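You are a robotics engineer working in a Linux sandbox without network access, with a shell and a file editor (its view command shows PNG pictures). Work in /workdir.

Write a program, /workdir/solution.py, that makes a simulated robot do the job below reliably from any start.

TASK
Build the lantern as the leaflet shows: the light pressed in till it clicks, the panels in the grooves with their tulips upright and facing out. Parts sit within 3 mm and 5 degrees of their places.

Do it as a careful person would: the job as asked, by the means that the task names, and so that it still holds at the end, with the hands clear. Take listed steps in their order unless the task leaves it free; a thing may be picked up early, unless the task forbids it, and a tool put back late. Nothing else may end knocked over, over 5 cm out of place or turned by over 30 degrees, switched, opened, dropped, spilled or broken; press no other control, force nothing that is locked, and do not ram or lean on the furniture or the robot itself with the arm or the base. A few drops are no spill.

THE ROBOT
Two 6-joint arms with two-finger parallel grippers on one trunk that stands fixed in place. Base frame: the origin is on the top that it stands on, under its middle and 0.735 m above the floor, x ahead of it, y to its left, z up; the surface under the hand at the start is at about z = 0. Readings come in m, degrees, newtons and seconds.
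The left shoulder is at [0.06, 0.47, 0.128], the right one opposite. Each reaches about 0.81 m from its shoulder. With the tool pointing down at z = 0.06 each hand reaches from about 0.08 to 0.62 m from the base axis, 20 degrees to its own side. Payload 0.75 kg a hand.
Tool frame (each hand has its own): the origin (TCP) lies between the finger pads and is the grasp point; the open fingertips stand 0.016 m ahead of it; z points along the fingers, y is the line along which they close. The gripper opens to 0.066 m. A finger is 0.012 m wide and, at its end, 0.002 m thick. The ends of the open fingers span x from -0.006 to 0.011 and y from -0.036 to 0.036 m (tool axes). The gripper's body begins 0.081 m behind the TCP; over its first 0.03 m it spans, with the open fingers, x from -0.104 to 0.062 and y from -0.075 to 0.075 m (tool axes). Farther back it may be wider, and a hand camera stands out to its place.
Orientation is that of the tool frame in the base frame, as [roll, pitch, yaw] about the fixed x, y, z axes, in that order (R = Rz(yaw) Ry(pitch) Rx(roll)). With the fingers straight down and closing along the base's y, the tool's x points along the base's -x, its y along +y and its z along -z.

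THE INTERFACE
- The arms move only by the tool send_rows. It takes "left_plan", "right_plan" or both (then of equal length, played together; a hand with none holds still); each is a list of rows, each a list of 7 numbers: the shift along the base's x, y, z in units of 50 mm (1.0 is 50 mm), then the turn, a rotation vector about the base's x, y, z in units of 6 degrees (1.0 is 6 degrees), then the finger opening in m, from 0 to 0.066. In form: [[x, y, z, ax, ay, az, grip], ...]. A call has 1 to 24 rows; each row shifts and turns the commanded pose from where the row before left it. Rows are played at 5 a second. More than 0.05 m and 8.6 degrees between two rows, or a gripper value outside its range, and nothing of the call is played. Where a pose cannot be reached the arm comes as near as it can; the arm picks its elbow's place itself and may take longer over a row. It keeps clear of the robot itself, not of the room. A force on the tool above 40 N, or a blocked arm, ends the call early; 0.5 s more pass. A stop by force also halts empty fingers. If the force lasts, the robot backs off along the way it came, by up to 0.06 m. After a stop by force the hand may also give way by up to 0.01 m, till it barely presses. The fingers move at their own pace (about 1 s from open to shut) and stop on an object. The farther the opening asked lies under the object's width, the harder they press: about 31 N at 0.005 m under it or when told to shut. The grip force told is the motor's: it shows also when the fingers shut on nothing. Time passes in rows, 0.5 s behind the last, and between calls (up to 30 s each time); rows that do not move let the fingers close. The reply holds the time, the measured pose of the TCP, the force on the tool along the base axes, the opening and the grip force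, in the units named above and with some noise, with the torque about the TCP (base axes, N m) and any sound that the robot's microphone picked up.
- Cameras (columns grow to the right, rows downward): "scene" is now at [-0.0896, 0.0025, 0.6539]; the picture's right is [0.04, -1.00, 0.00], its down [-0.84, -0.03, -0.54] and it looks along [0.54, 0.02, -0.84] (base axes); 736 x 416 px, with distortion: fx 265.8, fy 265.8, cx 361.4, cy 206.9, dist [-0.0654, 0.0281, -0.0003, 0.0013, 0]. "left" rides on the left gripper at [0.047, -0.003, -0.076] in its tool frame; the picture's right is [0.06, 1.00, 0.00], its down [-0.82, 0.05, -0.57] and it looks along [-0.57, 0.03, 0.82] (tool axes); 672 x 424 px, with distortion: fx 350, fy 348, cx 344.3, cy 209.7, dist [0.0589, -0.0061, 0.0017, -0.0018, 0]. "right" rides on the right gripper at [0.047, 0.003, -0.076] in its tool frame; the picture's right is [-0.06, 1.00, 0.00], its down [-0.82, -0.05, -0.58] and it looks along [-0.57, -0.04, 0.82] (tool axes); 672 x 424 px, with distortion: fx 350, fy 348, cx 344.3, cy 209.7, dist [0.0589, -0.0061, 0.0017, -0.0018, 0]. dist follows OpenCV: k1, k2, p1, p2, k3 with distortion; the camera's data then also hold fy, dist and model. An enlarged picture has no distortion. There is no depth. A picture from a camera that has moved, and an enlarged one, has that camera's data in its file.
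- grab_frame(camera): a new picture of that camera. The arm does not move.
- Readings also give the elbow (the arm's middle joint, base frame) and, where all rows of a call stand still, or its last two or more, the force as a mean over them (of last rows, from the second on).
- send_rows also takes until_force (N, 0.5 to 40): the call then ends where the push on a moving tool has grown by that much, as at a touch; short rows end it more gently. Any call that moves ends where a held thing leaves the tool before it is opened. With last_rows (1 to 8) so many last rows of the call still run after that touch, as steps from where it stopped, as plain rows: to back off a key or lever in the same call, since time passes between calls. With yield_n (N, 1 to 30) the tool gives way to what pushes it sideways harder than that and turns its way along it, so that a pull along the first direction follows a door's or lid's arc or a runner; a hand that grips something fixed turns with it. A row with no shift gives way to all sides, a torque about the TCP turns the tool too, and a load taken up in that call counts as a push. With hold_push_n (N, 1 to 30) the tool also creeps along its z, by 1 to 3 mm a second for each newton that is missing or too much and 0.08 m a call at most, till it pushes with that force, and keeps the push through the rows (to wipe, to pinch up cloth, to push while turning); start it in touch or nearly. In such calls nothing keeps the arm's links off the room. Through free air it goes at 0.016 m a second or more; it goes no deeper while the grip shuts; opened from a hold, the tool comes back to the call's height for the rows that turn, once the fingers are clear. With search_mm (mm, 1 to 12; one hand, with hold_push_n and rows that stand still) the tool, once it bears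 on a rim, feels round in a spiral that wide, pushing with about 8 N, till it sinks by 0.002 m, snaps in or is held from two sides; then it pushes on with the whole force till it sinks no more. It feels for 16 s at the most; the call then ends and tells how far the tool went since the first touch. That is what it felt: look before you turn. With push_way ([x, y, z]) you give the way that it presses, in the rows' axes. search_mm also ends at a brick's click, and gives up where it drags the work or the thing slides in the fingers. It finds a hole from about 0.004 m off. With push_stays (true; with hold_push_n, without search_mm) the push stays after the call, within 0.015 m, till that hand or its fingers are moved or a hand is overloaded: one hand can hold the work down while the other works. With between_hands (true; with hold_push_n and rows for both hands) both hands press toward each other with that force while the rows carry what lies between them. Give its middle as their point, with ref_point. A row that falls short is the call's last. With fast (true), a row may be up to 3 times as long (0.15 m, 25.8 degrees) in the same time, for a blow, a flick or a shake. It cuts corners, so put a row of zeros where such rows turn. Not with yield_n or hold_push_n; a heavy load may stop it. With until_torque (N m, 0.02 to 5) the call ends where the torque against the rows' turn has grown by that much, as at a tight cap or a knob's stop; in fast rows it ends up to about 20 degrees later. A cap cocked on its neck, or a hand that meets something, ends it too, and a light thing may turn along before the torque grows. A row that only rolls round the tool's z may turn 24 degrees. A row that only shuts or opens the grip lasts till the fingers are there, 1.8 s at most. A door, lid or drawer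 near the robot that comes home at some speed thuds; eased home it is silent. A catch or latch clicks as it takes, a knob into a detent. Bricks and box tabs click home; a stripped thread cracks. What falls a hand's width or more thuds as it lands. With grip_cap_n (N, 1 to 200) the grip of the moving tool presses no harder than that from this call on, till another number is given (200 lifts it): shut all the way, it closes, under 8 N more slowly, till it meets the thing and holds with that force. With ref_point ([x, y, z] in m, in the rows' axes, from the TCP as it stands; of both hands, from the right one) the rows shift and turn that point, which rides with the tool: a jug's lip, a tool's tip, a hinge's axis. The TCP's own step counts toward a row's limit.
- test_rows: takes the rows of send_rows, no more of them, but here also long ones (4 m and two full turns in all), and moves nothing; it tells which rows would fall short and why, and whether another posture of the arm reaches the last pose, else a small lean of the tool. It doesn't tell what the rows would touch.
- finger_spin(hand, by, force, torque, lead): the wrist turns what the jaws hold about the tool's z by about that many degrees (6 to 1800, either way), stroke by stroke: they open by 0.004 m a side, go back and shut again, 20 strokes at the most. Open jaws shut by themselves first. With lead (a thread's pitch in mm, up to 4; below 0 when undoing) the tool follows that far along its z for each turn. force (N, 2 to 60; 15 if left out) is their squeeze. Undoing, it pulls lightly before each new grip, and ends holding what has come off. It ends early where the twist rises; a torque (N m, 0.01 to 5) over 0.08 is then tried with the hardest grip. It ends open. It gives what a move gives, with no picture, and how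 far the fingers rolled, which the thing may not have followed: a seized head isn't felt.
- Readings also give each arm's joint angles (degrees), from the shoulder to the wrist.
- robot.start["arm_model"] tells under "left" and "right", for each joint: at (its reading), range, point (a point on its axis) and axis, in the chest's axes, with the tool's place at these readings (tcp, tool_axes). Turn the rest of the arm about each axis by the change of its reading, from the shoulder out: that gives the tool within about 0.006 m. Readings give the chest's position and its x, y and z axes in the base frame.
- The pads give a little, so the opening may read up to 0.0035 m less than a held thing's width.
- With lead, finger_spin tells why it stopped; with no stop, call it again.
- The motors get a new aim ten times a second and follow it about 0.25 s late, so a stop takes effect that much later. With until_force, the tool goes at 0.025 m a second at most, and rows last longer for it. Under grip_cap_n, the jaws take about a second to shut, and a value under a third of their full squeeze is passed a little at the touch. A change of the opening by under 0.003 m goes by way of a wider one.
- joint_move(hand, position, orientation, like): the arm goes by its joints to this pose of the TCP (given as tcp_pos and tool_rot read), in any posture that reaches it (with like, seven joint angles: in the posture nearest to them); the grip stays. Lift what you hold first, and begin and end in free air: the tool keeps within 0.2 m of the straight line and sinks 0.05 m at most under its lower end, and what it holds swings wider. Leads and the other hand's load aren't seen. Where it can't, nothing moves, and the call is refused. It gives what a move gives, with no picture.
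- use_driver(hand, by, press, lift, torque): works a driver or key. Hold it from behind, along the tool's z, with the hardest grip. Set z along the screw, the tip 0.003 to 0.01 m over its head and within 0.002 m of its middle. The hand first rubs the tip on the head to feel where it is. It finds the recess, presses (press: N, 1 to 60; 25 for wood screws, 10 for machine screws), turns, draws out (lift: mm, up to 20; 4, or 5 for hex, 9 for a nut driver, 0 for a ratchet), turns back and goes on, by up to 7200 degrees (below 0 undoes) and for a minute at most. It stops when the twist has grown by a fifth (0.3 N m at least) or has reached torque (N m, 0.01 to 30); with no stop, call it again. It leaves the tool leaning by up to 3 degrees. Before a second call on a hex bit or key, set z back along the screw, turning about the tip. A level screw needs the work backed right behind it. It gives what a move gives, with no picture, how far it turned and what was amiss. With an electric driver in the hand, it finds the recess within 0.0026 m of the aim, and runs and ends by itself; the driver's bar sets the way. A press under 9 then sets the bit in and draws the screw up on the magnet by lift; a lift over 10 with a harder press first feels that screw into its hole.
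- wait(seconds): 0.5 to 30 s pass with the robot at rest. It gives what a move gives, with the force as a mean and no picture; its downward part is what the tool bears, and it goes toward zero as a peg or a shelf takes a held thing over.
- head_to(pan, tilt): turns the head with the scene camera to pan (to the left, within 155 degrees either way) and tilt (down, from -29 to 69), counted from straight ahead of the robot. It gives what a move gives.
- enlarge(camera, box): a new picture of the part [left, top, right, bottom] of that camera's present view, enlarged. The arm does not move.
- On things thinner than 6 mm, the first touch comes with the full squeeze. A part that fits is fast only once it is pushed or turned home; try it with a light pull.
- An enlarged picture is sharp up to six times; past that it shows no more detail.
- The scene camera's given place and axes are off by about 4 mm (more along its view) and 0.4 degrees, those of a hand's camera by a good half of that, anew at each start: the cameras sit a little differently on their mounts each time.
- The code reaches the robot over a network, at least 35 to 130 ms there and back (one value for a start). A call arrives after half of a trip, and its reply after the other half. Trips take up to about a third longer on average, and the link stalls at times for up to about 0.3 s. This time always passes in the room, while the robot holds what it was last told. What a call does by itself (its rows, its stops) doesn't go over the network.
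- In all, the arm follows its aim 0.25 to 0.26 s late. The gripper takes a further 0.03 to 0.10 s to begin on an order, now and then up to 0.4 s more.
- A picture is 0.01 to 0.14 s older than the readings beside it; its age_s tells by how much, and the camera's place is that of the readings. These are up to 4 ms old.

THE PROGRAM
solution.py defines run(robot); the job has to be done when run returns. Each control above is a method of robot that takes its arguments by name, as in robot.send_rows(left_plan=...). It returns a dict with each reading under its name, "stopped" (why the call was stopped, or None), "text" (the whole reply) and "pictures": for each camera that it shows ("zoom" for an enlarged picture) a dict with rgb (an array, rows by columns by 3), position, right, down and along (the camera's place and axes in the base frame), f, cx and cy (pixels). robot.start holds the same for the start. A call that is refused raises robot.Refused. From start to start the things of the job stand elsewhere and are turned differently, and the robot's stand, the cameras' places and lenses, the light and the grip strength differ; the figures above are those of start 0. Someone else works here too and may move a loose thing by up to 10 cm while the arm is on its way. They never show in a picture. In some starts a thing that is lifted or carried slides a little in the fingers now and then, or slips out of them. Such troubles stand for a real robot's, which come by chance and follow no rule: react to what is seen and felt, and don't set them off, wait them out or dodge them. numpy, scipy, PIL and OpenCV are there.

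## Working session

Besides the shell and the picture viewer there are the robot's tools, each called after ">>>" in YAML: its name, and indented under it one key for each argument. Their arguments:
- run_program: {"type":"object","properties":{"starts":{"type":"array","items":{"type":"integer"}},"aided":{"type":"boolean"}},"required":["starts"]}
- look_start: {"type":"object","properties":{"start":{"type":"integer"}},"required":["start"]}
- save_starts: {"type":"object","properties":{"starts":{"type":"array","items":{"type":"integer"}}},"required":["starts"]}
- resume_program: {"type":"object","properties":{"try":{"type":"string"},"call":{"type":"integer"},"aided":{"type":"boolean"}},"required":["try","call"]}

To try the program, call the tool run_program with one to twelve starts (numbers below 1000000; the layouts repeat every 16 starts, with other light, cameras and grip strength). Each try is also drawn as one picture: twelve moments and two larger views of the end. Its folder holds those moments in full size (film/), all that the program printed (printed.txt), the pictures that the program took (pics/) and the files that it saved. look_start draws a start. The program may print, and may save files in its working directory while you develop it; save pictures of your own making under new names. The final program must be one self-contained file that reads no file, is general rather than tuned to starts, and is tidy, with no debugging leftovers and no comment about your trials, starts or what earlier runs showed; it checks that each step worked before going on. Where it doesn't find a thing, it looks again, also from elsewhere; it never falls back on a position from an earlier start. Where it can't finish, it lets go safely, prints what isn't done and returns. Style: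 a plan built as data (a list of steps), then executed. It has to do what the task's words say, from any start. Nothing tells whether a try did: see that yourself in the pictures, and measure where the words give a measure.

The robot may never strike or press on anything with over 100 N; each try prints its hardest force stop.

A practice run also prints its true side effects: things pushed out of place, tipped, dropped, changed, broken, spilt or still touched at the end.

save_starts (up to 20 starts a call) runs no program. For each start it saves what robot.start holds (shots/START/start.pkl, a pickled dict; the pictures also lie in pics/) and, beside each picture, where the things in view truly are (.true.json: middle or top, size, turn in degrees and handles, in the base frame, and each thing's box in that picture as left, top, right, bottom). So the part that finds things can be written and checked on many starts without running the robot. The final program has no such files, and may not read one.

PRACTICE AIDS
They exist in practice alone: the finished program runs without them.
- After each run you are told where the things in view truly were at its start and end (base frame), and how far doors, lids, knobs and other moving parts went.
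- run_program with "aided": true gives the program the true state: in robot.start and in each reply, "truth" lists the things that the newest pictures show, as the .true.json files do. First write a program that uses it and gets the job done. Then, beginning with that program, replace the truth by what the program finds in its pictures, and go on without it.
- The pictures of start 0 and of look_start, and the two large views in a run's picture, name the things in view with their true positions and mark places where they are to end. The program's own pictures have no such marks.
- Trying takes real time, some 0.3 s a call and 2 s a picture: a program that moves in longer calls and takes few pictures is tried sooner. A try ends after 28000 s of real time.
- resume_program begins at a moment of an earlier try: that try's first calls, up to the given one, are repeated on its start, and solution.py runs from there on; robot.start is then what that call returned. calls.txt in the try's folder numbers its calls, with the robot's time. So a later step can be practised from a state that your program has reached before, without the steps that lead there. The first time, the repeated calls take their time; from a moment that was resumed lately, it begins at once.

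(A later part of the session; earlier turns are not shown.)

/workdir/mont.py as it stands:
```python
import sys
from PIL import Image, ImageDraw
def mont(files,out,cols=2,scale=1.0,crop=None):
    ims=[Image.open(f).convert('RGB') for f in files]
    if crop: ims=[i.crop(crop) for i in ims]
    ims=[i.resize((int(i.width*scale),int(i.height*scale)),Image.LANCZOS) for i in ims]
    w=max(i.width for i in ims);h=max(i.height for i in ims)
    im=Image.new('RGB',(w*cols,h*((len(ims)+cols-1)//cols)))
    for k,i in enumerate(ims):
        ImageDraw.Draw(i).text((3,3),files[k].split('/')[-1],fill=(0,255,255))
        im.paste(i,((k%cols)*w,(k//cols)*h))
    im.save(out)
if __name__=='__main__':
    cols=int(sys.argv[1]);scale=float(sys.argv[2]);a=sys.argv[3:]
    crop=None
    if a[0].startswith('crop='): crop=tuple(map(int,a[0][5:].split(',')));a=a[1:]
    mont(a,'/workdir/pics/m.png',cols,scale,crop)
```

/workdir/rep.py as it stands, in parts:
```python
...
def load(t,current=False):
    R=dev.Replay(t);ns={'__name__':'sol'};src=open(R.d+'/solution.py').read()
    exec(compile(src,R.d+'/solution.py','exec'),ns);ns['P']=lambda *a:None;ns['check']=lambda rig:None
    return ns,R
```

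```bash
cd /workdir && cat > moment.py <<'EOF'
import sys,glob,json,numpy as np
LAY={8:(.316,.025),12:(.316,-.025),15:(.316,.025),1:(.216,-.025),6:(.316,.025)}
for d in sorted(sum((glob.glob(f'/workdir/runs/{a}_start*') for a in sys.argv[1:]),[])):
    s=int(d.split('start')[1]);xy=LAY.get(s%16,(.316,-.075))
    fs=sorted(glob.glob(d+'/pics/*.json'),key=lambda f:int(f.split('/')[-1].split('_')[0]))[3:]
    calls=[l.split() for l in open(d+'/calls.txt') if l.split()[-1] in('enlarge','grab_frame')]
    fs=fs[-len(calls):] if len(fs)>=len(calls) else fs
    out=[]
    for f,c in zip(fs[::-1],calls[::-1]):
        if f.endswith('right.json'):
            j=json.load(open(f));p=np.array(j['position'])+0.089*np.array(j['along'])
            if -0.31<p[1]-xy[1]<-0.16 and .11<p[2]<.2 and int(c[0])>300: out.append((int(c[0]),round(float(p[0]),2)))
    print(s,len(fs),len(calls),out[::-1])
EOF
python3 moment.py 040 041
```

```text
200 307 307 [(393, 0.4), (401, 0.4), (441, 0.27), (449, 0.26), (490, 0.47), (498, 0.47)]
201 293 293 [(338, 0.4), (346, 0.4), (386, 0.27), (393, 0.26), (437, 0.47), (445, 0.47)]
202 282 282 [(335, 0.41), (344, 0.41), (386, 0.34), (393, 0.34), (431, 0.48), (440, 0.48)]
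203 301 301 [(304, 0.27), (347, 0.41), (356, 0.41), (396, 0.34), (404, 0.34), (446, 0.48), (458, 0.47)]
204 326 326 [(319, 0.4), (328, 0.4), (422, 0.33), (431, 0.33), (470, 0.26), (477, 0.26), (522, 0.47), (531, 0.47)]
205 296 296 [(302, 0.28), (309, 0.28), (349, 0.42), (358, 0.42), (401, 0.35), (409, 0.35), (451, 0.49), (462, 0.49)]
206 274 274 [(319, 0.41), (327, 0.41), (369, 0.27), (376, 0.27), (422, 0.48), (430, 0.47)]
207 378 378 [(425, 0.34), (433, 0.34), (526, 0.27), (533, 0.27), (574, 0.41), (583, 0.41), (636, 0.48), (642, 0.48)]
208 282 282 [(323, 0.4), (332, 0.4), (372, 0.26), (380, 0.26), (421, 0.47), (428, 0.48)]
209 280 280 [(310, 0.38), (317, 0.38), (359, 0.31), (368, 0.31), (409, 0.24), (416, 0.24), (455, 0.17), (462, 0.17)]
210 295 295 [(301, 0.33), (344, 0.41), (353, 0.4), (401, 0.27), (409, 0.27), (449, 0.48), (458, 0.48)]
211 285 285 [(327, 0.41), (335, 0.4), (374, 0.27), (381, 0.27), (419, 0.47), (427, 0.47)]
212 295 295 [(307, 0.33), (361, 0.41), (368, 0.41), (404, 0.27), (411, 0.27), (454, 0.48), (462, 0.48)]
213 269 269 [(327, 0.41), (338, 0.41), (376, 0.27), (382, 0.27), (425, 0.47), (433, 0.47)]
214 330 330 [(312, 0.33), (320, 0.34), (409, 0.27), (417, 0.27), (454, 0.4), (461, 0.4), (504, 0.48), (514, 0.48)]
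215 292 292 [(309, 0.27), (319, 0.27), (361, 0.41), (369, 0.4), (411, 0.34), (418, 0.34), (458, 0.48), (469, 0.48)]
```

```bash
cd /workdir && cmp solution.py old/final_041.py && cat > solution.py <<'EOF'
def run(robot):
    robot.enlarge(camera="scene", box=[290, 120, 440, 280])
    robot.grab_frame(camera="scene")
EOF
```

```text
(no output)
```

>>> resume_program:
  try: "041_start212"
  call: 404

```text
start 212: the program ran to its end; ended at 659 s after 2 calls; force stops 0; side effects: none; picture: runs/042_start212/film.png
truly, at the start (base frame, m): lantern plinth middle [0.316, -0.075, 0.014], turned -90.0 degrees; grooved post middle [0.261, 0.301, 0.089], turned 0.0 degrees; tulip panel middle [0.264, -0.295, 0.073], turned -90.0 degrees; grooved post middle [0.261, 0.237, 0.089], turned 0.0 degrees; tulip panel middle [0.334, -0.295, 0.073], turned -90.0 degrees; grooved post middle [0.261, 0.173, 0.089], turned 180.0 degrees; tulip panel middle [0.404, -0.295, 0.073], turned -90.0 degrees; grooved post middle [0.261, 0.109, 0.089], turned -90.0 degrees; tulip panel middle [0.474, -0.295, 0.073], turned -90.0 degrees; top frame middle [0.411, 0.205, 0.026], turned -90.0 degrees; lantern lid middle [0.522, -0.439, 0.026], turned 49.0 degrees; puck light middle [0.206, -0.458, 0.02], turned 25.0 degrees; post board middle [0.366, 0.205, 0.013], turned -90.0 degrees; panel board middle [0.366, -0.355, 0.013], turned -90.0 degrees; lantern leaflet middle [0.63, -0.07, 0.133], turned -91.0 degrees
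truly, at the end (base frame, m): lantern plinth middle [0.316, -0.075, 0.014], turned -90.0 degrees; grooved post middle [0.371, -0.13, 0.092], turned 90.0 degrees; tulip panel middle [0.264, -0.295, 0.073], turned -90.0 degrees; grooved post middle [0.261, -0.13, 0.092], turned 0.0 degrees; tulip panel middle [0.315, -0.02, 0.092], turned 180.0 degrees; grooved post middle [0.371, -0.02, 0.092], turned -180.0 degrees; tulip panel middle [0.371, -0.075, 0.092], turned 90.0 degrees; grooved post middle [0.261, -0.02, 0.092], turned -90.0 degrees; tulip panel middle [0.474, -0.295, 0.073], turned -90.0 degrees; top frame middle [0.411, 0.205, 0.026], turned -90.0 degrees; lantern lid middle [0.522, -0.439, 0.026], turned 49.0 degrees; puck light middle [0.316, -0.075, 0.034], turned 74.0 degrees; panel board middle [0.366, -0.355, 0.013], turned -90.0 degrees; lantern leaflet middle [0.63, -0.07, 0.133], turned -91.0 degrees; post board middle [0.366, 0.205, 0.013], turned -90.0 degrees
```

>>> resume_program:
  try: "041_start215"
  call: 411

```text
start 215: the program ran to its end; ended at 684 s after 2 calls; force stops 0; side effects: none; picture: runs/043_start215/film.png
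truly, at the start (base frame, m): lantern plinth middle [0.316, -0.075, 0.014], turned -90.0 degrees; grooved post middle [0.261, 0.301, 0.089], turned 0.0 degrees; tulip panel middle [0.264, -0.295, 0.073], turned -90.0 degrees; grooved post middle [0.261, 0.237, 0.089], turned 0.0 degrees; tulip panel middle [0.334, -0.295, 0.073], turned -90.0 degrees; grooved post middle [0.261, 0.173, 0.089], turned 180.0 degrees; tulip panel middle [0.404, -0.295, 0.073], turned -90.0 degrees; grooved post middle [0.261, 0.109, 0.089], turned -90.0 degrees; tulip panel middle [0.474, -0.295, 0.073], turned -90.0 degrees; top frame middle [0.411, 0.205, 0.026], turned -90.0 degrees; lantern lid middle [0.458, -0.547, 0.022], turned 134.0 degrees; puck light middle [0.16, -0.359, 0.014], turned -163.0 degrees; post board middle [0.366, 0.205, 0.013], turned -90.0 degrees; panel board middle [0.366, -0.355, 0.013], turned -90.0 degrees; lantern leaflet middle [0.634, -0.075, 0.133], turned -90.0 degrees
truly, at the end (base frame, m): lantern plinth middle [0.316, -0.075, 0.014], turned -90.0 degrees; grooved post middle [0.371, -0.13, 0.092], turned 89.0 degrees; tulip panel middle [0.316, -0.02, 0.092], turned -180.0 degrees; grooved post middle [0.261, -0.13, 0.092], turned 0.0 degrees; tulip panel middle [0.334, -0.295, 0.073], turned -90.0 degrees; grooved post middle [0.371, -0.02, 0.092], turned -180.0 degrees; tulip panel middle [0.372, -0.074, 0.092], turned 90.0 degrees; grooved post middle [0.261, -0.02, 0.092], turned -89.0 degrees; tulip panel middle [0.474, -0.295, 0.073], turned -90.0 degrees; top frame middle [0.411, 0.205, 0.026], turned -90.0 degrees; lantern lid middle [0.458, -0.547, 0.022], turned 134.0 degrees; puck light middle [0.316, -0.075, 0.034], turned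 -163.0 degrees; panel board middle [0.366, -0.355, 0.013], turned -90.0 degrees; lantern leaflet middle [0.634, -0.075, 0.133], turned -90.0 degrees; post board middle [0.366, 0.205, 0.013], turned -90.0 degrees
```

>>> resume_program:
  try: "041_start214"
  call: 454

```text
start 214: the program ran to its end; ended at 763 s after 2 calls; force stops 0; side effects: none; picture: runs/044_start214/film.png
truly, at the start (base frame, m): lantern plinth middle [0.316, 0.025, 0.014], turned -90.0 degrees; grooved post middle [0.261, 0.401, 0.089], turned 0.0 degrees; tulip panel middle [0.264, -0.195, 0.073], turned -90.0 degrees; grooved post middle [0.261, 0.337, 0.089], turned 0.0 degrees; tulip panel middle [0.334, -0.195, 0.073], turned -90.0 degrees; grooved post middle [0.261, 0.273, 0.089], turned 180.0 degrees; tulip panel middle [0.404, -0.195, 0.073], turned -90.0 degrees; grooved post middle [0.261, 0.209, 0.089], turned -90.0 degrees; tulip panel middle [0.474, -0.195, 0.073], turned -90.0 degrees; top frame middle [0.411, 0.305, 0.026], turned -90.0 degrees; lantern lid middle [0.527, -0.338, 0.025], turned 151.0 degrees; puck light middle [0.29, -0.384, 0.023], turned 165.0 degrees; panel board middle [0.366, -0.255, 0.013], turned -90.0 degrees; post board middle [0.366, 0.305, 0.013], turned -90.0 degrees; lantern leaflet middle [0.627, 0.031, 0.133], turned -89.0 degrees
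truly, at the end (base frame, m): lantern plinth middle [0.316, 0.025, 0.014], turned -90.0 degrees; grooved post middle [0.371, -0.03, 0.092], turned 90.0 degrees; tulip panel middle [0.371, 0.025, 0.092], turned 90.0 degrees; grooved post middle [0.261, -0.03, 0.092], turned 0.0 degrees; tulip panel middle [0.316, 0.08, 0.092], turned -179.0 degrees; grooved post middle [0.261, 0.08, 0.092], turned -90.0 degrees; tulip panel middle [0.404, -0.195, 0.073], turned -90.0 degrees; grooved post middle [0.371, 0.08, 0.092], turned 180.0 degrees; tulip panel middle [0.474, -0.195, 0.073], turned -90.0 degrees; top frame middle [0.411, 0.305, 0.026], turned -90.0 degrees; lantern lid middle [0.527, -0.338, 0.025], turned 151.0 degrees; puck light middle [0.316, 0.025, 0.035], turned -150.0 degrees; panel board middle [0.366, -0.255, 0.013], turned -90.0 degrees; lantern leaflet middle [0.627, 0.031, 0.133], turned -89.0 degrees; post board middle [0.366, 0.305, 0.013], turned -90.0 degrees
```

>>> resume_program:
  try: "041_start213"
  call: 376

```text
start 213: the program ran to its end; ended at 629 s after 2 calls; force stops 0; side effects: none; picture: runs/045_start213/film.png
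truly, at the start (base frame, m): lantern plinth middle [0.316, -0.075, 0.014], turned -90.0 degrees; grooved post middle [0.261, 0.301, 0.089], turned 0.0 degrees; tulip panel middle [0.259, -0.308, 0.073], turned -89.0 degrees; grooved post middle [0.261, 0.237, 0.089], turned 0.0 degrees; tulip panel middle [0.329, -0.307, 0.073], turned -89.0 degrees; grooved post middle [0.261, 0.173, 0.089], turned 180.0 degrees; tulip panel middle [0.399, -0.306, 0.073], turned -89.0 degrees; grooved post middle [0.261, 0.109, 0.089], turned -90.0 degrees; tulip panel middle [0.469, -0.304, 0.073], turned -89.0 degrees; top frame middle [0.411, 0.205, 0.026], turned -90.0 degrees; lantern lid middle [0.397, -0.539, 0.023], turned -121.0 degrees; puck light middle [0.201, -0.281, 0.02], turned 109.0 degrees; post board middle [0.366, 0.205, 0.013], turned -90.0 degrees; panel board middle [0.362, -0.366, 0.013], turned -89.0 degrees; lantern leaflet middle [0.63, -0.075, 0.133], turned -89.0 degrees
truly, at the end (base frame, m): lantern plinth middle [0.316, -0.075, 0.014], turned -90.0 degrees; grooved post middle [0.371, -0.13, 0.092], turned 90.0 degrees; tulip panel middle [0.259, -0.308, 0.073], turned -89.0 degrees; grooved post middle [0.261, -0.13, 0.092], turned 0.0 degrees; tulip panel middle [0.316, -0.021, 0.092], turned -180.0 degrees; grooved post middle [0.261, -0.02, 0.092], turned -90.0 degrees; tulip panel middle [0.371, -0.075, 0.092], turned 90.0 degrees; grooved post middle [0.371, -0.02, 0.092], turned -180.0 degrees; tulip panel middle [0.469, -0.304, 0.073], turned -89.0 degrees; top frame middle [0.411, 0.205, 0.026], turned -90.0 degrees; lantern lid middle [0.397, -0.539, 0.023], turned -121.0 degrees; puck light middle [0.316, -0.075, 0.035], turned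 20.0 degrees; panel board middle [0.362, -0.366, 0.013], turned -89.0 degrees; lantern leaflet middle [0.63, -0.075, 0.133], turned -89.0 degrees; post board middle [0.366, 0.205, 0.013], turned -90.0 degrees
```

>>> resume_program:
  try: "041_start211"
  call: 374

```text
start 211: the program ran to its end; ended at 622 s after 2 calls; force stops 0; side effects: none; picture: runs/046_start211/film.png
truly, at the start (base frame, m): lantern plinth middle [0.316, -0.075, 0.014], turned -90.0 degrees; grooved post middle [0.261, 0.301, 0.089], turned 0.0 degrees; tulip panel middle [0.262, -0.307, 0.073], turned -94.0 degrees; grooved post middle [0.261, 0.237, 0.089], turned 0.0 degrees; tulip panel middle [0.332, -0.312, 0.073], turned -94.0 degrees; grooved post middle [0.261, 0.173, 0.089], turned 180.0 degrees; tulip panel middle [0.402, -0.317, 0.073], turned -94.0 degrees; grooved post middle [0.261, 0.109, 0.089], turned -90.0 degrees; tulip panel middle [0.471, -0.322, 0.073], turned -94.0 degrees; top frame middle [0.411, 0.205, 0.026], turned -90.0 degrees; lantern lid middle [0.495, -0.472, 0.027], turned -132.0 degrees; puck light middle [0.307, -0.455, 0.023], turned 41.0 degrees; post board middle [0.366, 0.205, 0.013], turned -90.0 degrees; panel board middle [0.359, -0.374, 0.013], turned -94.0 degrees; lantern leaflet middle [0.632, -0.057, 0.133], turned -89.0 degrees
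truly, at the end (base frame, m): lantern plinth middle [0.316, -0.075, 0.014], turned -90.0 degrees; grooved post middle [0.371, -0.13, 0.092], turned 90.0 degrees; tulip panel middle [0.262, -0.307, 0.073], turned -94.0 degrees; grooved post middle [0.261, -0.13, 0.092], turned 0.0 degrees; tulip panel middle [0.316, -0.02, 0.092], turned 180.0 degrees; grooved post middle [0.371, -0.02, 0.092], turned 180.0 degrees; tulip panel middle [0.372, -0.074, 0.092], turned 90.0 degrees; grooved post middle [0.261, -0.02, 0.092], turned -91.0 degrees; tulip panel middle [0.472, -0.322, 0.073], turned -94.0 degrees; top frame middle [0.411, 0.205, 0.026], turned -90.0 degrees; lantern lid middle [0.495, -0.472, 0.027], turned -132.0 degrees; puck light middle [0.316, -0.075, 0.034], turned 86.0 degrees; panel board middle [0.359, -0.374, 0.013], turned -94.0 degrees; post board middle [0.366, 0.205, 0.013], turned -90.0 degrees; lantern leaflet middle [0.632, -0.057, 0.133], turned -89.0 degrees
```

>>> resume_program:
  try: "041_start210"
  call: 401

```text
start 210: the program ran to its end; ended at 676 s after 2 calls; force stops 0; side effects: none; picture: runs/047_start210/film.png
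truly, at the start (base frame, m): lantern plinth middle [0.316, -0.075, 0.014], turned -90.0 degrees; grooved post middle [0.261, 0.301, 0.089], turned 0.0 degrees; tulip panel middle [0.264, -0.295, 0.073], turned -90.0 degrees; grooved post middle [0.261, 0.237, 0.089], turned 0.0 degrees; tulip panel middle [0.334, -0.295, 0.073], turned -90.0 degrees; grooved post middle [0.261, 0.173, 0.089], turned 180.0 degrees; tulip panel middle [0.404, -0.295, 0.073], turned -90.0 degrees; grooved post middle [0.261, 0.109, 0.089], turned -90.0 degrees; tulip panel middle [0.474, -0.295, 0.073], turned -90.0 degrees; top frame middle [0.411, 0.205, 0.026], turned -90.0 degrees; lantern lid middle [0.3, -0.497, 0.026], turned 12.0 degrees; puck light middle [0.445, -0.531, 0.014], turned -11.0 degrees; post board middle [0.366, 0.205, 0.013], turned -90.0 degrees; lantern leaflet middle [0.632, -0.073, 0.133], turned -91.0 degrees; panel board middle [0.366, -0.355, 0.013], turned -90.0 degrees
truly, at the end (base frame, m): lantern plinth middle [0.316, -0.075, 0.014], turned -90.0 degrees; grooved post middle [0.371, -0.13, 0.092], turned 90.0 degrees; tulip panel middle [0.264, -0.295, 0.073], turned -90.0 degrees; grooved post middle [0.261, -0.13, 0.092], turned 0.0 degrees; tulip panel middle [0.316, -0.02, 0.092], turned -179.0 degrees; grooved post middle [0.371, -0.02, 0.092], turned 179.0 degrees; tulip panel middle [0.371, -0.076, 0.092], turned 90.0 degrees; grooved post middle [0.261, -0.02, 0.092], turned -91.0 degrees; tulip panel middle [0.474, -0.295, 0.073], turned -90.0 degrees; top frame middle [0.411, 0.205, 0.026], turned -90.0 degrees; lantern lid middle [0.3, -0.497, 0.026], turned 12.0 degrees; puck light middle [0.316, -0.075, 0.035], turned 124.0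 degrees; panel board middle [0.366, -0.355, 0.013], turned -90.0 degrees; lantern leaflet middle [0.632, -0.073, 0.133], turned -91.0 degrees; post board middle [0.366, 0.205, 0.013], turned -90.0 degrees
```

>>> resume_program:
  try: "041_start209"
  call: 409

```text
start 209: the program ran to its end; ended at 756 s after 2 calls; force stops 0; side effects: none; picture: runs/048_start209/film.png
truly, at the start (base frame, m): lantern plinth middle [0.216, -0.025, 0.014], turned -90.0 degrees; grooved post middle [0.161, 0.351, 0.089], turned 0.0 degrees; tulip panel middle [0.164, -0.245, 0.073], turned -90.0 degrees; grooved post middle [0.161, 0.287, 0.089], turned 0.0 degrees; tulip panel middle [0.234, -0.245, 0.073], turned -90.0 degrees; grooved post middle [0.161, 0.223, 0.089], turned 180.0 degrees; tulip panel middle [0.304, -0.245, 0.073], turned -90.0 degrees; grooved post middle [0.161, 0.159, 0.089], turned -90.0 degrees; tulip panel middle [0.374, -0.245, 0.073], turned -90.0 degrees; top frame middle [0.311, 0.255, 0.026], turned -90.0 degrees; lantern lid middle [0.338, -0.457, 0.025], turned 66.0 degrees; puck light middle [0.149, -0.358, 0.023], turned 121.0 degrees; post board middle [0.266, 0.255, 0.013], turned -90.0 degrees; lantern leaflet middle [0.526, 0.065, 0.133], turned -91.0 degrees; panel board middle [0.266, -0.305, 0.013], turned -90.0 degrees
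truly, at the end (base frame, m): lantern plinth middle [0.216, -0.025, 0.014], turned -90.0 degrees; grooved post middle [0.271, 0.03, 0.092], turned 179.0 degrees; tulip panel middle [0.164, -0.245, 0.073], turned -90.0 degrees; grooved post middle [0.271, -0.08, 0.092], turned 90.0 degrees; tulip panel middle [0.234, -0.245, 0.073], turned -90.0 degrees; grooved post middle [0.161, 0.03, 0.092], turned -90.0 degrees; tulip panel middle [0.271, -0.025, 0.092], turned 90.0 degrees; grooved post middle [0.161, -0.08, 0.092], turned 0.0 degrees; tulip panel middle [0.215, 0.031, 0.092], turned 180.0 degrees; top frame middle [0.311, 0.255, 0.026], turned -90.0 degrees; lantern lid middle [0.338, -0.457, 0.025], turned 66.0 degrees; puck light middle [0.216, -0.025, 0.034], turned 166.0 degrees; panel board middle [0.266, -0.305, 0.013], turned -90.0 degrees; post board middle [0.266, 0.255, 0.013], turned -90.0 degrees; lantern leaflet middle [0.526, 0.065, 0.133], turned -91.0 degrees
```

>>> resume_program:
  try: "041_start208"
  call: 372

```text
start 208: the program ran to its end; ended at 611 s after 2 calls; force stops 0; side effects: none; picture: runs/049_start208/film.png
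truly, at the start (base frame, m): lantern plinth middle [0.316, -0.075, 0.014], turned -90.0 degrees; grooved post middle [0.261, 0.301, 0.089], turned 0.0 degrees; tulip panel middle [0.264, -0.295, 0.073], turned -90.0 degrees; grooved post middle [0.261, 0.237, 0.089], turned 0.0 degrees; tulip panel middle [0.334, -0.295, 0.073], turned -90.0 degrees; grooved post middle [0.261, 0.173, 0.089], turned 180.0 degrees; tulip panel middle [0.404, -0.295, 0.073], turned -90.0 degrees; grooved post middle [0.261, 0.109, 0.089], turned -90.0 degrees; tulip panel middle [0.474, -0.295, 0.073], turned -90.0 degrees; top frame middle [0.411, 0.205, 0.026], turned -90.0 degrees; lantern lid middle [0.515, -0.477, 0.027], turned -18.0 degrees; puck light middle [0.235, -0.401, 0.023], turned 140.0 degrees; post board middle [0.366, 0.205, 0.013], turned -90.0 degrees; panel board middle [0.366, -0.355, 0.013], turned -90.0 degrees; lantern leaflet middle [0.629, -0.024, 0.133], turned -89.0 degrees
truly, at the end (base frame, m): lantern plinth middle [0.316, -0.075, 0.014], turned -90.0 degrees; grooved post middle [0.371, -0.13, 0.092], turned 90.0 degrees; tulip panel middle [0.264, -0.295, 0.073], turned -90.0 degrees; grooved post middle [0.261, -0.13, 0.092], turned 0.0 degrees; tulip panel middle [0.317, -0.02, 0.092], turned -180.0 degrees; grooved post middle [0.261, -0.02, 0.092], turned -90.0 degrees; tulip panel middle [0.37, -0.075, 0.092], turned 90.0 degrees; grooved post middle [0.371, -0.02, 0.092], turned 180.0 degrees; tulip panel middle [0.474, -0.295, 0.073], turned -90.0 degrees; top frame middle [0.411, 0.205, 0.026], turned -90.0 degrees; puck light middle [0.316, -0.075, 0.034], turned -85.0 degrees; panel board middle [0.366, -0.355, 0.013], turned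 -90.0 degrees; post board middle [0.366, 0.205, 0.013], turned -90.0 degrees; lantern leaflet middle [0.629, -0.024, 0.133], turned -89.0 degrees
```

>>> resume_program:
  try: "040_start207"
  call: 574

```text
start 207: the program ran to its end; ended at 903 s after 2 calls; force stops 0; side effects: none; picture: runs/050_start207/film.png
truly, at the start (base frame, m): lantern plinth middle [0.316, 0.025, 0.014], turned -90.0 degrees; grooved post middle [0.261, 0.401, 0.089], turned 0.0 degrees; tulip panel middle [0.267, -0.199, 0.073], turned -95.0 degrees; grooved post middle [0.261, 0.337, 0.089], turned 0.0 degrees; tulip panel middle [0.336, -0.205, 0.073], turned -95.0 degrees; grooved post middle [0.261, 0.273, 0.089], turned 180.0 degrees; tulip panel middle [0.406, -0.211, 0.073], turned -95.0 degrees; grooved post middle [0.261, 0.209, 0.089], turned -90.0 degrees; tulip panel middle [0.476, -0.217, 0.073], turned -95.0 degrees; top frame middle [0.411, 0.305, 0.026], turned -90.0 degrees; lantern lid middle [0.312, -0.369, 0.027], turned 8.0 degrees; puck light middle [0.193, -0.308, 0.019], turned 52.0 degrees; post board middle [0.366, 0.305, 0.013], turned -90.0 degrees; panel board middle [0.363, -0.268, 0.013], turned -95.0 degrees; lantern leaflet middle [0.632, -0.025, 0.133], turned -90.0 degrees
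truly, at the end (base frame, m): lantern plinth middle [0.316, 0.025, 0.014], turned -90.0 degrees; grooved post middle [0.371, -0.03, 0.092], turned 90.0 degrees; tulip panel middle [0.372, 0.025, 0.092], turned 90.0 degrees; grooved post middle [0.261, -0.03, 0.092], turned 0.0 degrees; tulip panel middle [0.315, 0.08, 0.092], turned 180.0 degrees; grooved post middle [0.261, 0.08, 0.092], turned -90.0 degrees; tulip panel middle [0.406, -0.211, 0.073], turned -95.0 degrees; grooved post middle [0.371, 0.08, 0.092], turned -180.0 degrees; tulip panel middle [0.476, -0.217, 0.073], turned -95.0 degrees; top frame middle [0.411, 0.305, 0.026], turned -90.0 degrees; lantern lid middle [0.312, -0.369, 0.027], turned 8.0 degrees; puck light middle [0.316, 0.025, 0.034], turned -39.0 degrees; panel board middle [0.363, -0.268, 0.013], turned -95.0 degrees; lantern leaflet middle [0.632, -0.025, 0.133], turned -90.0 degrees; post board middle [0.366, 0.305, 0.013], turned -90.0 degrees
```

>>> resume_program:
  try: "040_start206"
  call: 369

```text
start 206: the program ran to its end; ended at 585 s after 2 calls; force stops 0; side effects: none; picture: runs/051_start206/film.png
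truly, at the start (base frame, m): lantern plinth middle [0.316, -0.075, 0.014], turned -90.0 degrees; grooved post middle [0.261, 0.301, 0.089], turned 0.0 degrees; tulip panel middle [0.264, -0.295, 0.073], turned -90.0 degrees; grooved post middle [0.261, 0.237, 0.089], turned 0.0 degrees; tulip panel middle [0.334, -0.295, 0.073], turned -90.0 degrees; grooved post middle [0.261, 0.173, 0.089], turned 180.0 degrees; tulip panel middle [0.404, -0.295, 0.073], turned -90.0 degrees; grooved post middle [0.261, 0.109, 0.089], turned -90.0 degrees; tulip panel middle [0.474, -0.295, 0.073], turned -90.0 degrees; top frame middle [0.411, 0.205, 0.026], turned -90.0 degrees; lantern lid middle [0.285, -0.477, 0.027], turned -99.0 degrees; puck light middle [0.616, -0.37, 0.014], turned 5.0 degrees; post board middle [0.366, 0.205, 0.013], turned -90.0 degrees; panel board middle [0.366, -0.355, 0.013], turned -90.0 degrees; lantern leaflet middle [0.634, -0.075, 0.133], turned -90.0 degrees
truly, at the end (base frame, m): lantern plinth middle [0.316, -0.075, 0.014], turned -90.0 degrees; grooved post middle [0.371, -0.13, 0.092], turned 90.0 degrees; tulip panel middle [0.264, -0.295, 0.073], turned -90.0 degrees; grooved post middle [0.261, -0.13, 0.092], turned 0.0 degrees; tulip panel middle [0.316, -0.019, 0.092], turned 180.0 degrees; grooved post middle [0.261, -0.02, 0.092], turned -90.0 degrees; tulip panel middle [0.371, -0.075, 0.092], turned 90.0 degrees; grooved post middle [0.371, -0.02, 0.092], turned -180.0 degrees; tulip panel middle [0.474, -0.295, 0.073], turned -90.0 degrees; top frame middle [0.411, 0.205, 0.026], turned -90.0 degrees; lantern lid middle [0.285, -0.477, 0.027], turned -99.0 degrees; puck light middle [0.316, -0.075, 0.035], turned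 95.0 degrees; panel board middle [0.366, -0.355, 0.013], turned -90.0 degrees; lantern leaflet middle [0.634, -0.075, 0.133], turned -90.0 degrees; post board middle [0.366, 0.205, 0.013], turned -90.0 degrees
```

>>> resume_program:
  try: "040_start205"
  call: 401

```text
start 205: the program ran to its end; ended at 609 s after 2 calls; force stops 0; side effects: none; picture: runs/052_start205/film.png
truly, at the start (base frame, m): lantern plinth middle [0.316, -0.075, 0.014], turned -90.0 degrees; grooved post middle [0.261, 0.301, 0.089], turned 0.0 degrees; tulip panel middle [0.272, -0.305, 0.073], turned -92.0 degrees; grooved post middle [0.261, 0.237, 0.089], turned 0.0 degrees; tulip panel middle [0.342, -0.308, 0.073], turned -92.0 degrees; grooved post middle [0.261, 0.173, 0.089], turned 180.0 degrees; tulip panel middle [0.412, -0.31, 0.073], turned -92.0 degrees; grooved post middle [0.261, 0.109, 0.089], turned -90.0 degrees; tulip panel middle [0.482, -0.313, 0.073], turned -92.0 degrees; top frame middle [0.411, 0.205, 0.026], turned -90.0 degrees; lantern lid middle [0.448, -0.499, 0.027], turned 137.0 degrees; puck light middle [0.169, -0.2, 0.014], turned -26.0 degrees; post board middle [0.366, 0.205, 0.013], turned -90.0 degrees; panel board middle [0.372, -0.369, 0.013], turned -92.0 degrees; lantern leaflet middle [0.634, -0.075, 0.133], turned -90.0 degrees
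truly, at the end (base frame, m): lantern plinth middle [0.316, -0.075, 0.014], turned -90.0 degrees; grooved post middle [0.371, -0.13, 0.092], turned 90.0 degrees; tulip panel middle [0.315, -0.021, 0.092], turned -180.0 degrees; grooved post middle [0.261, -0.13, 0.092], turned 0.0 degrees; tulip panel middle [0.342, -0.308, 0.073], turned -92.0 degrees; grooved post middle [0.371, -0.02, 0.092], turned -180.0 degrees; tulip panel middle [0.371, -0.076, 0.092], turned 90.0 degrees; grooved post middle [0.261, -0.02, 0.092], turned -90.0 degrees; tulip panel middle [0.482, -0.313, 0.073], turned -92.0 degrees; top frame middle [0.411, 0.205, 0.026], turned -90.0 degrees; lantern lid middle [0.448, -0.499, 0.027], turned 137.0 degrees; puck light middle [0.316, -0.075, 0.035], turned -26.0 degrees; panel board middle [0.372, -0.369, 0.013], turned -92.0 degrees; lantern leaflet middle [0.634, -0.075, 0.133], turned -90.0 degrees; post board middle [0.366, 0.205, 0.013], turned -90.0 degrees
```

>>> resume_program:
  try: "040_start204"
  call: 470

```text
start 204: the program ran to its end; ended at 723 s after 2 calls; force stops 0; side effects: none; picture: runs/053_start204/film.png
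truly, at the start (base frame, m): lantern plinth middle [0.316, -0.025, 0.014], turned -90.0 degrees; grooved post middle [0.261, 0.351, 0.089], turned 0.0 degrees; tulip panel middle [0.26, -0.259, 0.073], turned -88.0 degrees; grooved post middle [0.261, 0.287, 0.089], turned 0.0 degrees; tulip panel middle [0.33, -0.256, 0.073], turned -88.0 degrees; grooved post middle [0.261, 0.223, 0.089], turned -180.0 degrees; tulip panel middle [0.4, -0.254, 0.073], turned -88.0 degrees; grooved post middle [0.261, 0.159, 0.089], turned -90.0 degrees; tulip panel middle [0.47, -0.251, 0.073], turned -88.0 degrees; top frame middle [0.411, 0.255, 0.026], turned -90.0 degrees; lantern lid middle [0.472, -0.401, 0.027], turned 134.0 degrees; puck light middle [0.214, -0.401, 0.021], turned -131.0 degrees; panel board middle [0.364, -0.315, 0.013], turned -88.0 degrees; post board middle [0.366, 0.255, 0.013], turned -90.0 degrees; lantern leaflet middle [0.632, -0.05, 0.133], turned -91.0 degrees
truly, at the end (base frame, m): lantern plinth middle [0.316, -0.025, 0.014], turned -90.0 degrees; grooved post middle [0.371, -0.08, 0.092], turned 89.0 degrees; tulip panel middle [0.26, -0.259, 0.073], turned -88.0 degrees; grooved post middle [0.261, -0.08, 0.092], turned 0.0 degrees; tulip panel middle [0.372, -0.024, 0.092], turned 90.0 degrees; grooved post middle [0.261, 0.03, 0.092], turned -90.0 degrees; tulip panel middle [0.317, 0.03, 0.092], turned -180.0 degrees; grooved post middle [0.371, 0.03, 0.092], turned -180.0 degrees; tulip panel middle [0.47, -0.251, 0.073], turned -88.0 degrees; top frame middle [0.411, 0.255, 0.026], turned -90.0 degrees; lantern lid middle [0.472, -0.401, 0.027], turned 134.0 degrees; puck light middle [0.316, -0.025, 0.035], turned -40.0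 degrees; panel board middle [0.364, -0.315, 0.013], turned -88.0 degrees; post board middle [0.366, 0.255, 0.013], turned -90.0 degrees; lantern leaflet middle [0.632, -0.05, 0.133], turned -91.0 degrees
```

>>> resume_program:
  try: "040_start203"
  call: 396

```text
start 203: the program ran to its end; ended at 585 s after 2 calls; force stops 0; side effects: none; picture: runs/054_start203/film.png
truly, at the start (base frame, m): lantern plinth middle [0.316, -0.075, 0.014], turned -90.0 degrees; grooved post middle [0.261, 0.301, 0.089], turned 0.0 degrees; tulip panel middle [0.264, -0.295, 0.073], turned -90.0 degrees; grooved post middle [0.261, 0.237, 0.089], turned 0.0 degrees; tulip panel middle [0.334, -0.295, 0.073], turned -90.0 degrees; grooved post middle [0.261, 0.173, 0.089], turned -180.0 degrees; tulip panel middle [0.404, -0.295, 0.073], turned -90.0 degrees; grooved post middle [0.261, 0.109, 0.089], turned -90.0 degrees; tulip panel middle [0.474, -0.295, 0.073], turned -90.0 degrees; top frame middle [0.411, 0.205, 0.026], turned -90.0 degrees; lantern lid middle [0.427, -0.516, 0.024], turned -114.0 degrees; puck light middle [0.164, -0.238, 0.014], turned -85.0 degrees; post board middle [0.366, 0.205, 0.013], turned -90.0 degrees; panel board middle [0.366, -0.355, 0.013], turned -90.0 degrees; lantern leaflet middle [0.629, -0.069, 0.133], turned -90.0 degrees
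truly, at the end (base frame, m): lantern plinth middle [0.316, -0.075, 0.014], turned -90.0 degrees; grooved post middle [0.371, -0.13, 0.092], turned 90.0 degrees; tulip panel middle [0.316, -0.019, 0.092], turned -180.0 degrees; grooved post middle [0.261, -0.13, 0.092], turned 0.0 degrees; tulip panel middle [0.334, -0.295, 0.073], turned -90.0 degrees; grooved post middle [0.371, -0.02, 0.092], turned -180.0 degrees; tulip panel middle [0.371, -0.074, 0.092], turned 90.0 degrees; grooved post middle [0.261, -0.02, 0.092], turned -90.0 degrees; tulip panel middle [0.474, -0.295, 0.073], turned -90.0 degrees; top frame middle [0.411, 0.205, 0.026], turned -90.0 degrees; lantern lid middle [0.427, -0.516, 0.024], turned -114.0 degrees; puck light middle [0.316, -0.075, 0.035], turned -85.0 degrees; panel board middle [0.366, -0.355, 0.013], turned -90.0 degrees; lantern leaflet middle [0.629, -0.069, 0.133], turned -90.0 degrees; post board middle [0.366, 0.205, 0.013], turned -90.0 degrees
```

>>> resume_program:
  try: "040_start202"
  call: 386

```text
start 202: the program ran to its end; ended at 611 s after 2 calls; force stops 0; side effects: none; picture: runs/055_start202/film.png
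truly, at the start (base frame, m): lantern plinth middle [0.316, -0.075, 0.014], turned -90.0 degrees; grooved post middle [0.261, 0.301, 0.089], turned 0.0 degrees; tulip panel middle [0.264, -0.295, 0.073], turned -90.0 degrees; grooved post middle [0.261, 0.237, 0.089], turned 0.0 degrees; tulip panel middle [0.334, -0.295, 0.073], turned -90.0 degrees; grooved post middle [0.261, 0.173, 0.089], turned -180.0 degrees; tulip panel middle [0.404, -0.295, 0.073], turned -90.0 degrees; grooved post middle [0.261, 0.109, 0.089], turned -90.0 degrees; tulip panel middle [0.474, -0.295, 0.073], turned -90.0 degrees; top frame middle [0.411, 0.205, 0.026], turned -90.0 degrees; lantern lid middle [0.454, -0.482, 0.027], turned 95.0 degrees; puck light middle [0.309, -0.42, 0.023], turned -77.0 degrees; post board middle [0.366, 0.205, 0.013], turned -90.0 degrees; panel board middle [0.366, -0.355, 0.013], turned -90.0 degrees; lantern leaflet middle [0.625, -0.055, 0.133], turned -90.0 degrees
truly, at the end (base frame, m): lantern plinth middle [0.317, -0.074, 0.014], turned -90.0 degrees; grooved post middle [0.371, -0.129, 0.092], turned 90.0 degrees; tulip panel middle [0.317, -0.019, 0.092], turned 180.0 degrees; grooved post middle [0.262, -0.129, 0.092], turned 0.0 degrees; tulip panel middle [0.334, -0.295, 0.073], turned -90.0 degrees; grooved post middle [0.262, -0.019, 0.092], turned -89.0 degrees; tulip panel middle [0.372, -0.074, 0.092], turned 90.0 degrees; grooved post middle [0.372, -0.019, 0.092], turned -180.0 degrees; tulip panel middle [0.474, -0.295, 0.073], turned -90.0 degrees; top frame middle [0.411, 0.205, 0.026], turned -90.0 degrees; lantern lid middle [0.454, -0.482, 0.027], turned 95.0 degrees; puck light middle [0.317, -0.074, 0.034], turned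 -31.0 degrees; panel board middle [0.366, -0.355, 0.013], turned -90.0 degrees; lantern leaflet middle [0.625, -0.055, 0.133], turned -90.0 degrees; post board middle [0.366, 0.205, 0.013], turned -90.0 degrees
```

>>> resume_program:
  try: "040_start201"
  call: 386

```text
start 201: the program ran to its end; ended at 563 s after 2 calls; force stops 0; side effects: none; picture: runs/056_start201/film.png
truly, at the start (base frame, m): lantern plinth middle [0.316, -0.075, 0.014], turned -90.0 degrees; grooved post middle [0.261, 0.301, 0.089], turned 0.0 degrees; tulip panel middle [0.261, -0.321, 0.073], turned -89.0 degrees; grooved post middle [0.261, 0.237, 0.089], turned 0.0 degrees; tulip panel middle [0.331, -0.32, 0.073], turned -89.0 degrees; grooved post middle [0.261, 0.173, 0.089], turned -180.0 degrees; tulip panel middle [0.401, -0.32, 0.073], turned -89.0 degrees; grooved post middle [0.261, 0.109, 0.089], turned -90.0 degrees; tulip panel middle [0.471, -0.319, 0.073], turned -89.0 degrees; top frame middle [0.411, 0.205, 0.026], turned -90.0 degrees; lantern lid middle [0.482, -0.45, 0.027], turned 168.0 degrees; puck light middle [0.236, -0.479, 0.023], turned -99.0 degrees; post board middle [0.366, 0.205, 0.013], turned -90.0 degrees; panel board middle [0.364, -0.38, 0.013], turned -89.0 degrees; lantern leaflet middle [0.634, -0.075, 0.133], turned -90.0 degrees
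truly, at the end (base frame, m): lantern plinth middle [0.316, -0.075, 0.014], turned -90.0 degrees; grooved post middle [0.371, -0.13, 0.092], turned 90.0 degrees; tulip panel middle [0.261, -0.321, 0.073], turned -89.0 degrees; grooved post middle [0.261, -0.13, 0.092], turned 0.0 degrees; tulip panel middle [0.316, -0.02, 0.092], turned -180.0 degrees; grooved post middle [0.371, -0.02, 0.092], turned -180.0 degrees; tulip panel middle [0.372, -0.074, 0.092], turned 90.0 degrees; grooved post middle [0.261, -0.02, 0.092], turned -91.0 degrees; tulip panel middle [0.471, -0.319, 0.073], turned -89.0 degrees; top frame middle [0.411, 0.205, 0.026], turned -90.0 degrees; lantern lid middle [0.482, -0.45, 0.027], turned 168.0 degrees; puck light middle [0.316, -0.075, 0.034], turned -54.0 degrees; panel board middle [0.364, -0.38, 0.013], turned -89.0 degrees; post board middle [0.366, 0.205, 0.013], turned -90.0 degrees; lantern leaflet middle [0.634, -0.075, 0.133], turned -90.0 degrees
```

>>> resume_program:
  try: "040_start200"
  call: 441

```text
start 200: the program ran to its end; ended at 717 s after 2 calls; force stops 0; side effects: none; picture: runs/057_start200/film.png
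truly, at the start (base frame, m): lantern plinth middle [0.316, 0.025, 0.014], turned -90.0 degrees; grooved post middle [0.261, 0.401, 0.089], turned 0.0 degrees; tulip panel middle [0.26, -0.211, 0.073], turned -89.0 degrees; grooved post middle [0.261, 0.337, 0.089], turned 0.0 degrees; tulip panel middle [0.33, -0.21, 0.073], turned -89.0 degrees; grooved post middle [0.261, 0.273, 0.089], turned 180.0 degrees; tulip panel middle [0.4, -0.209, 0.073], turned -89.0 degrees; grooved post middle [0.261, 0.209, 0.089], turned -90.0 degrees; tulip panel middle [0.47, -0.208, 0.073], turned -89.0 degrees; top frame middle [0.411, 0.305, 0.026], turned -90.0 degrees; lantern lid middle [0.388, -0.34, 0.027], turned -65.0 degrees; panel board middle [0.363, -0.27, 0.013], turned -89.0 degrees; lantern leaflet middle [0.63, 0.03, 0.133], turned -89.0 degrees; post board middle [0.366, 0.305, 0.013], turned -90.0 degrees
truly, at the end (base frame, m): lantern plinth middle [0.316, 0.025, 0.014], turned -90.0 degrees; grooved post middle [0.371, -0.03, 0.092], turned 91.0 degrees; tulip panel middle [0.26, -0.211, 0.073], turned -89.0 degrees; grooved post middle [0.261, -0.03, 0.092], turned 0.0 degrees; tulip panel middle [0.317, 0.08, 0.092], turned 180.0 degrees; grooved post middle [0.261, 0.08, 0.092], turned -90.0 degrees; tulip panel middle [0.37, 0.026, 0.092], turned 90.0 degrees; grooved post middle [0.371, 0.08, 0.092], turned 179.0 degrees; tulip panel middle [0.47, -0.208, 0.073], turned -89.0 degrees; top frame middle [0.411, 0.305, 0.026], turned -90.0 degrees; lantern lid middle [0.388, -0.34, 0.027], turned -65.0 degrees; puck light middle [0.316, 0.025, 0.034], turned -78.0 degrees; panel board middle [0.363, -0.27, 0.013], turned -89.0 degrees; post board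 middle [0.366, 0.305, 0.013], turned -90.0 degrees; lantern leaflet middle [0.63, 0.03, 0.133], turned -89.0 degrees
```

```bash
cd /workdir && cp old/final_041.py solution.py && cmp solution.py runs/041_start215/solution.py && echo restored; python3 - <<'EOF'
import glob,json,numpy as np
for d,lo in (('runs/040_start201',500),('runs/041_start208',425)):
    fs=sorted(glob.glob(d+'/pics/*.json'),key=lambda f:int(f.split('/')[-1].split('_')[0]))[3:]
    calls=[l.split() for l in open(d+'/calls.txt') if l.split()[-1] in('enlarge','grab_frame')]
    print(d,[(f.split('/')[-1][:3],int(c[0]),(np.array(json.load(open(f))['position'])+0.089*np.array(json.load(open(f))['along'])).round(2).tolist()) for f,c in zip(fs,calls) if int(c[0])>lo and f.endswith('right.json')])
EOF
```

```text
restored
runs/040_start201 [('553', 505, [0.31, -0.2, 0.23]), ('557', 509, [0.31, -0.2, 0.23]), ('572', 523, [0.49, -0.45, 0.09]), ('588', 539, [0.49, -0.45, 0.09]), ('594', 545, [0.49, -0.46, 0.08]), ('602', 552, [0.31, -0.06, 0.25]), ('612', 562, [0.32, -0.06, 0.21]), ('617', 567, [0.32, -0.06, 0.2]), ('623', 573, [0.32, -0.06, 0.24])]
runs/041_start208 [('471', 428, [0.48, -0.3, 0.17]), ('478', 435, [0.32, -0.13, 0.33]), ('482', 439, [0.32, -0.14, 0.3]), ('488', 445, [0.32, -0.13, 0.27]), ('502', 458, [0.32, -0.13, 0.19]), ('527', 482, [0.31, -0.2, 0.25]), ('533', 488, [0.31, -0.2, 0.25]), ('537', 492, [0.31, -0.2, 0.25]), ('544', 499, [0.31, -0.2, 0.25]), ('553', 507, [0.53, -0.47, 0.09]), ('559', 513, [0.52, -0.47, 0.08]), ('566', 520, [0.32, -0.07, 0.25]), ('574', 528, [0.32, -0.07, 0.22]), ('580', 533, [0.32, -0.07, 0.2]), ('587', 540, [0.32, -0.07, 0.24])]
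```

```bash
cd /workdir && ls runs/040_start201/pics/5[78]*.png | xargs -n1 basename | tr '\n' ' '; sed -n 522,541p runs/040_start201/calls.txt | tr '\n' ';'; A=runs/040_start201/pics; B=runs/041_start208/pics; python3 mont.py 3 0.62 $A/572_right.png $A/588_right.png $A/594_right.png $B/502_right.png $B/527_right.png $B/544_right.png
```

```text
571_zoom.png 572_right.png 581_zoom.png 582_zoom.png 583_zoom.png 584_zoom.png 587_zoom.png 588_right.png 522 769.8 s enlarge;523 769.9 s grab_frame;524 772.4 s send_rows;525 774.3 s send_rows;526 775.5 s send_rows;527 776.9 s send_rows;528 779.2 s send_rows;529 780.8 s send_rows;530 784.8 s send_rows;531 786.0 s send_rows;532 786.0 s enlarge;533 786.3 s enlarge;534 786.9 s enlarge;535 787.2 s enlarge;536 789.4 s send_rows;537 793.2 s send_rows;538 793.2 s enlarge;539 793.3 s grab_frame;540 795.8 s send_rows;541 797.8 s send_rows;
```

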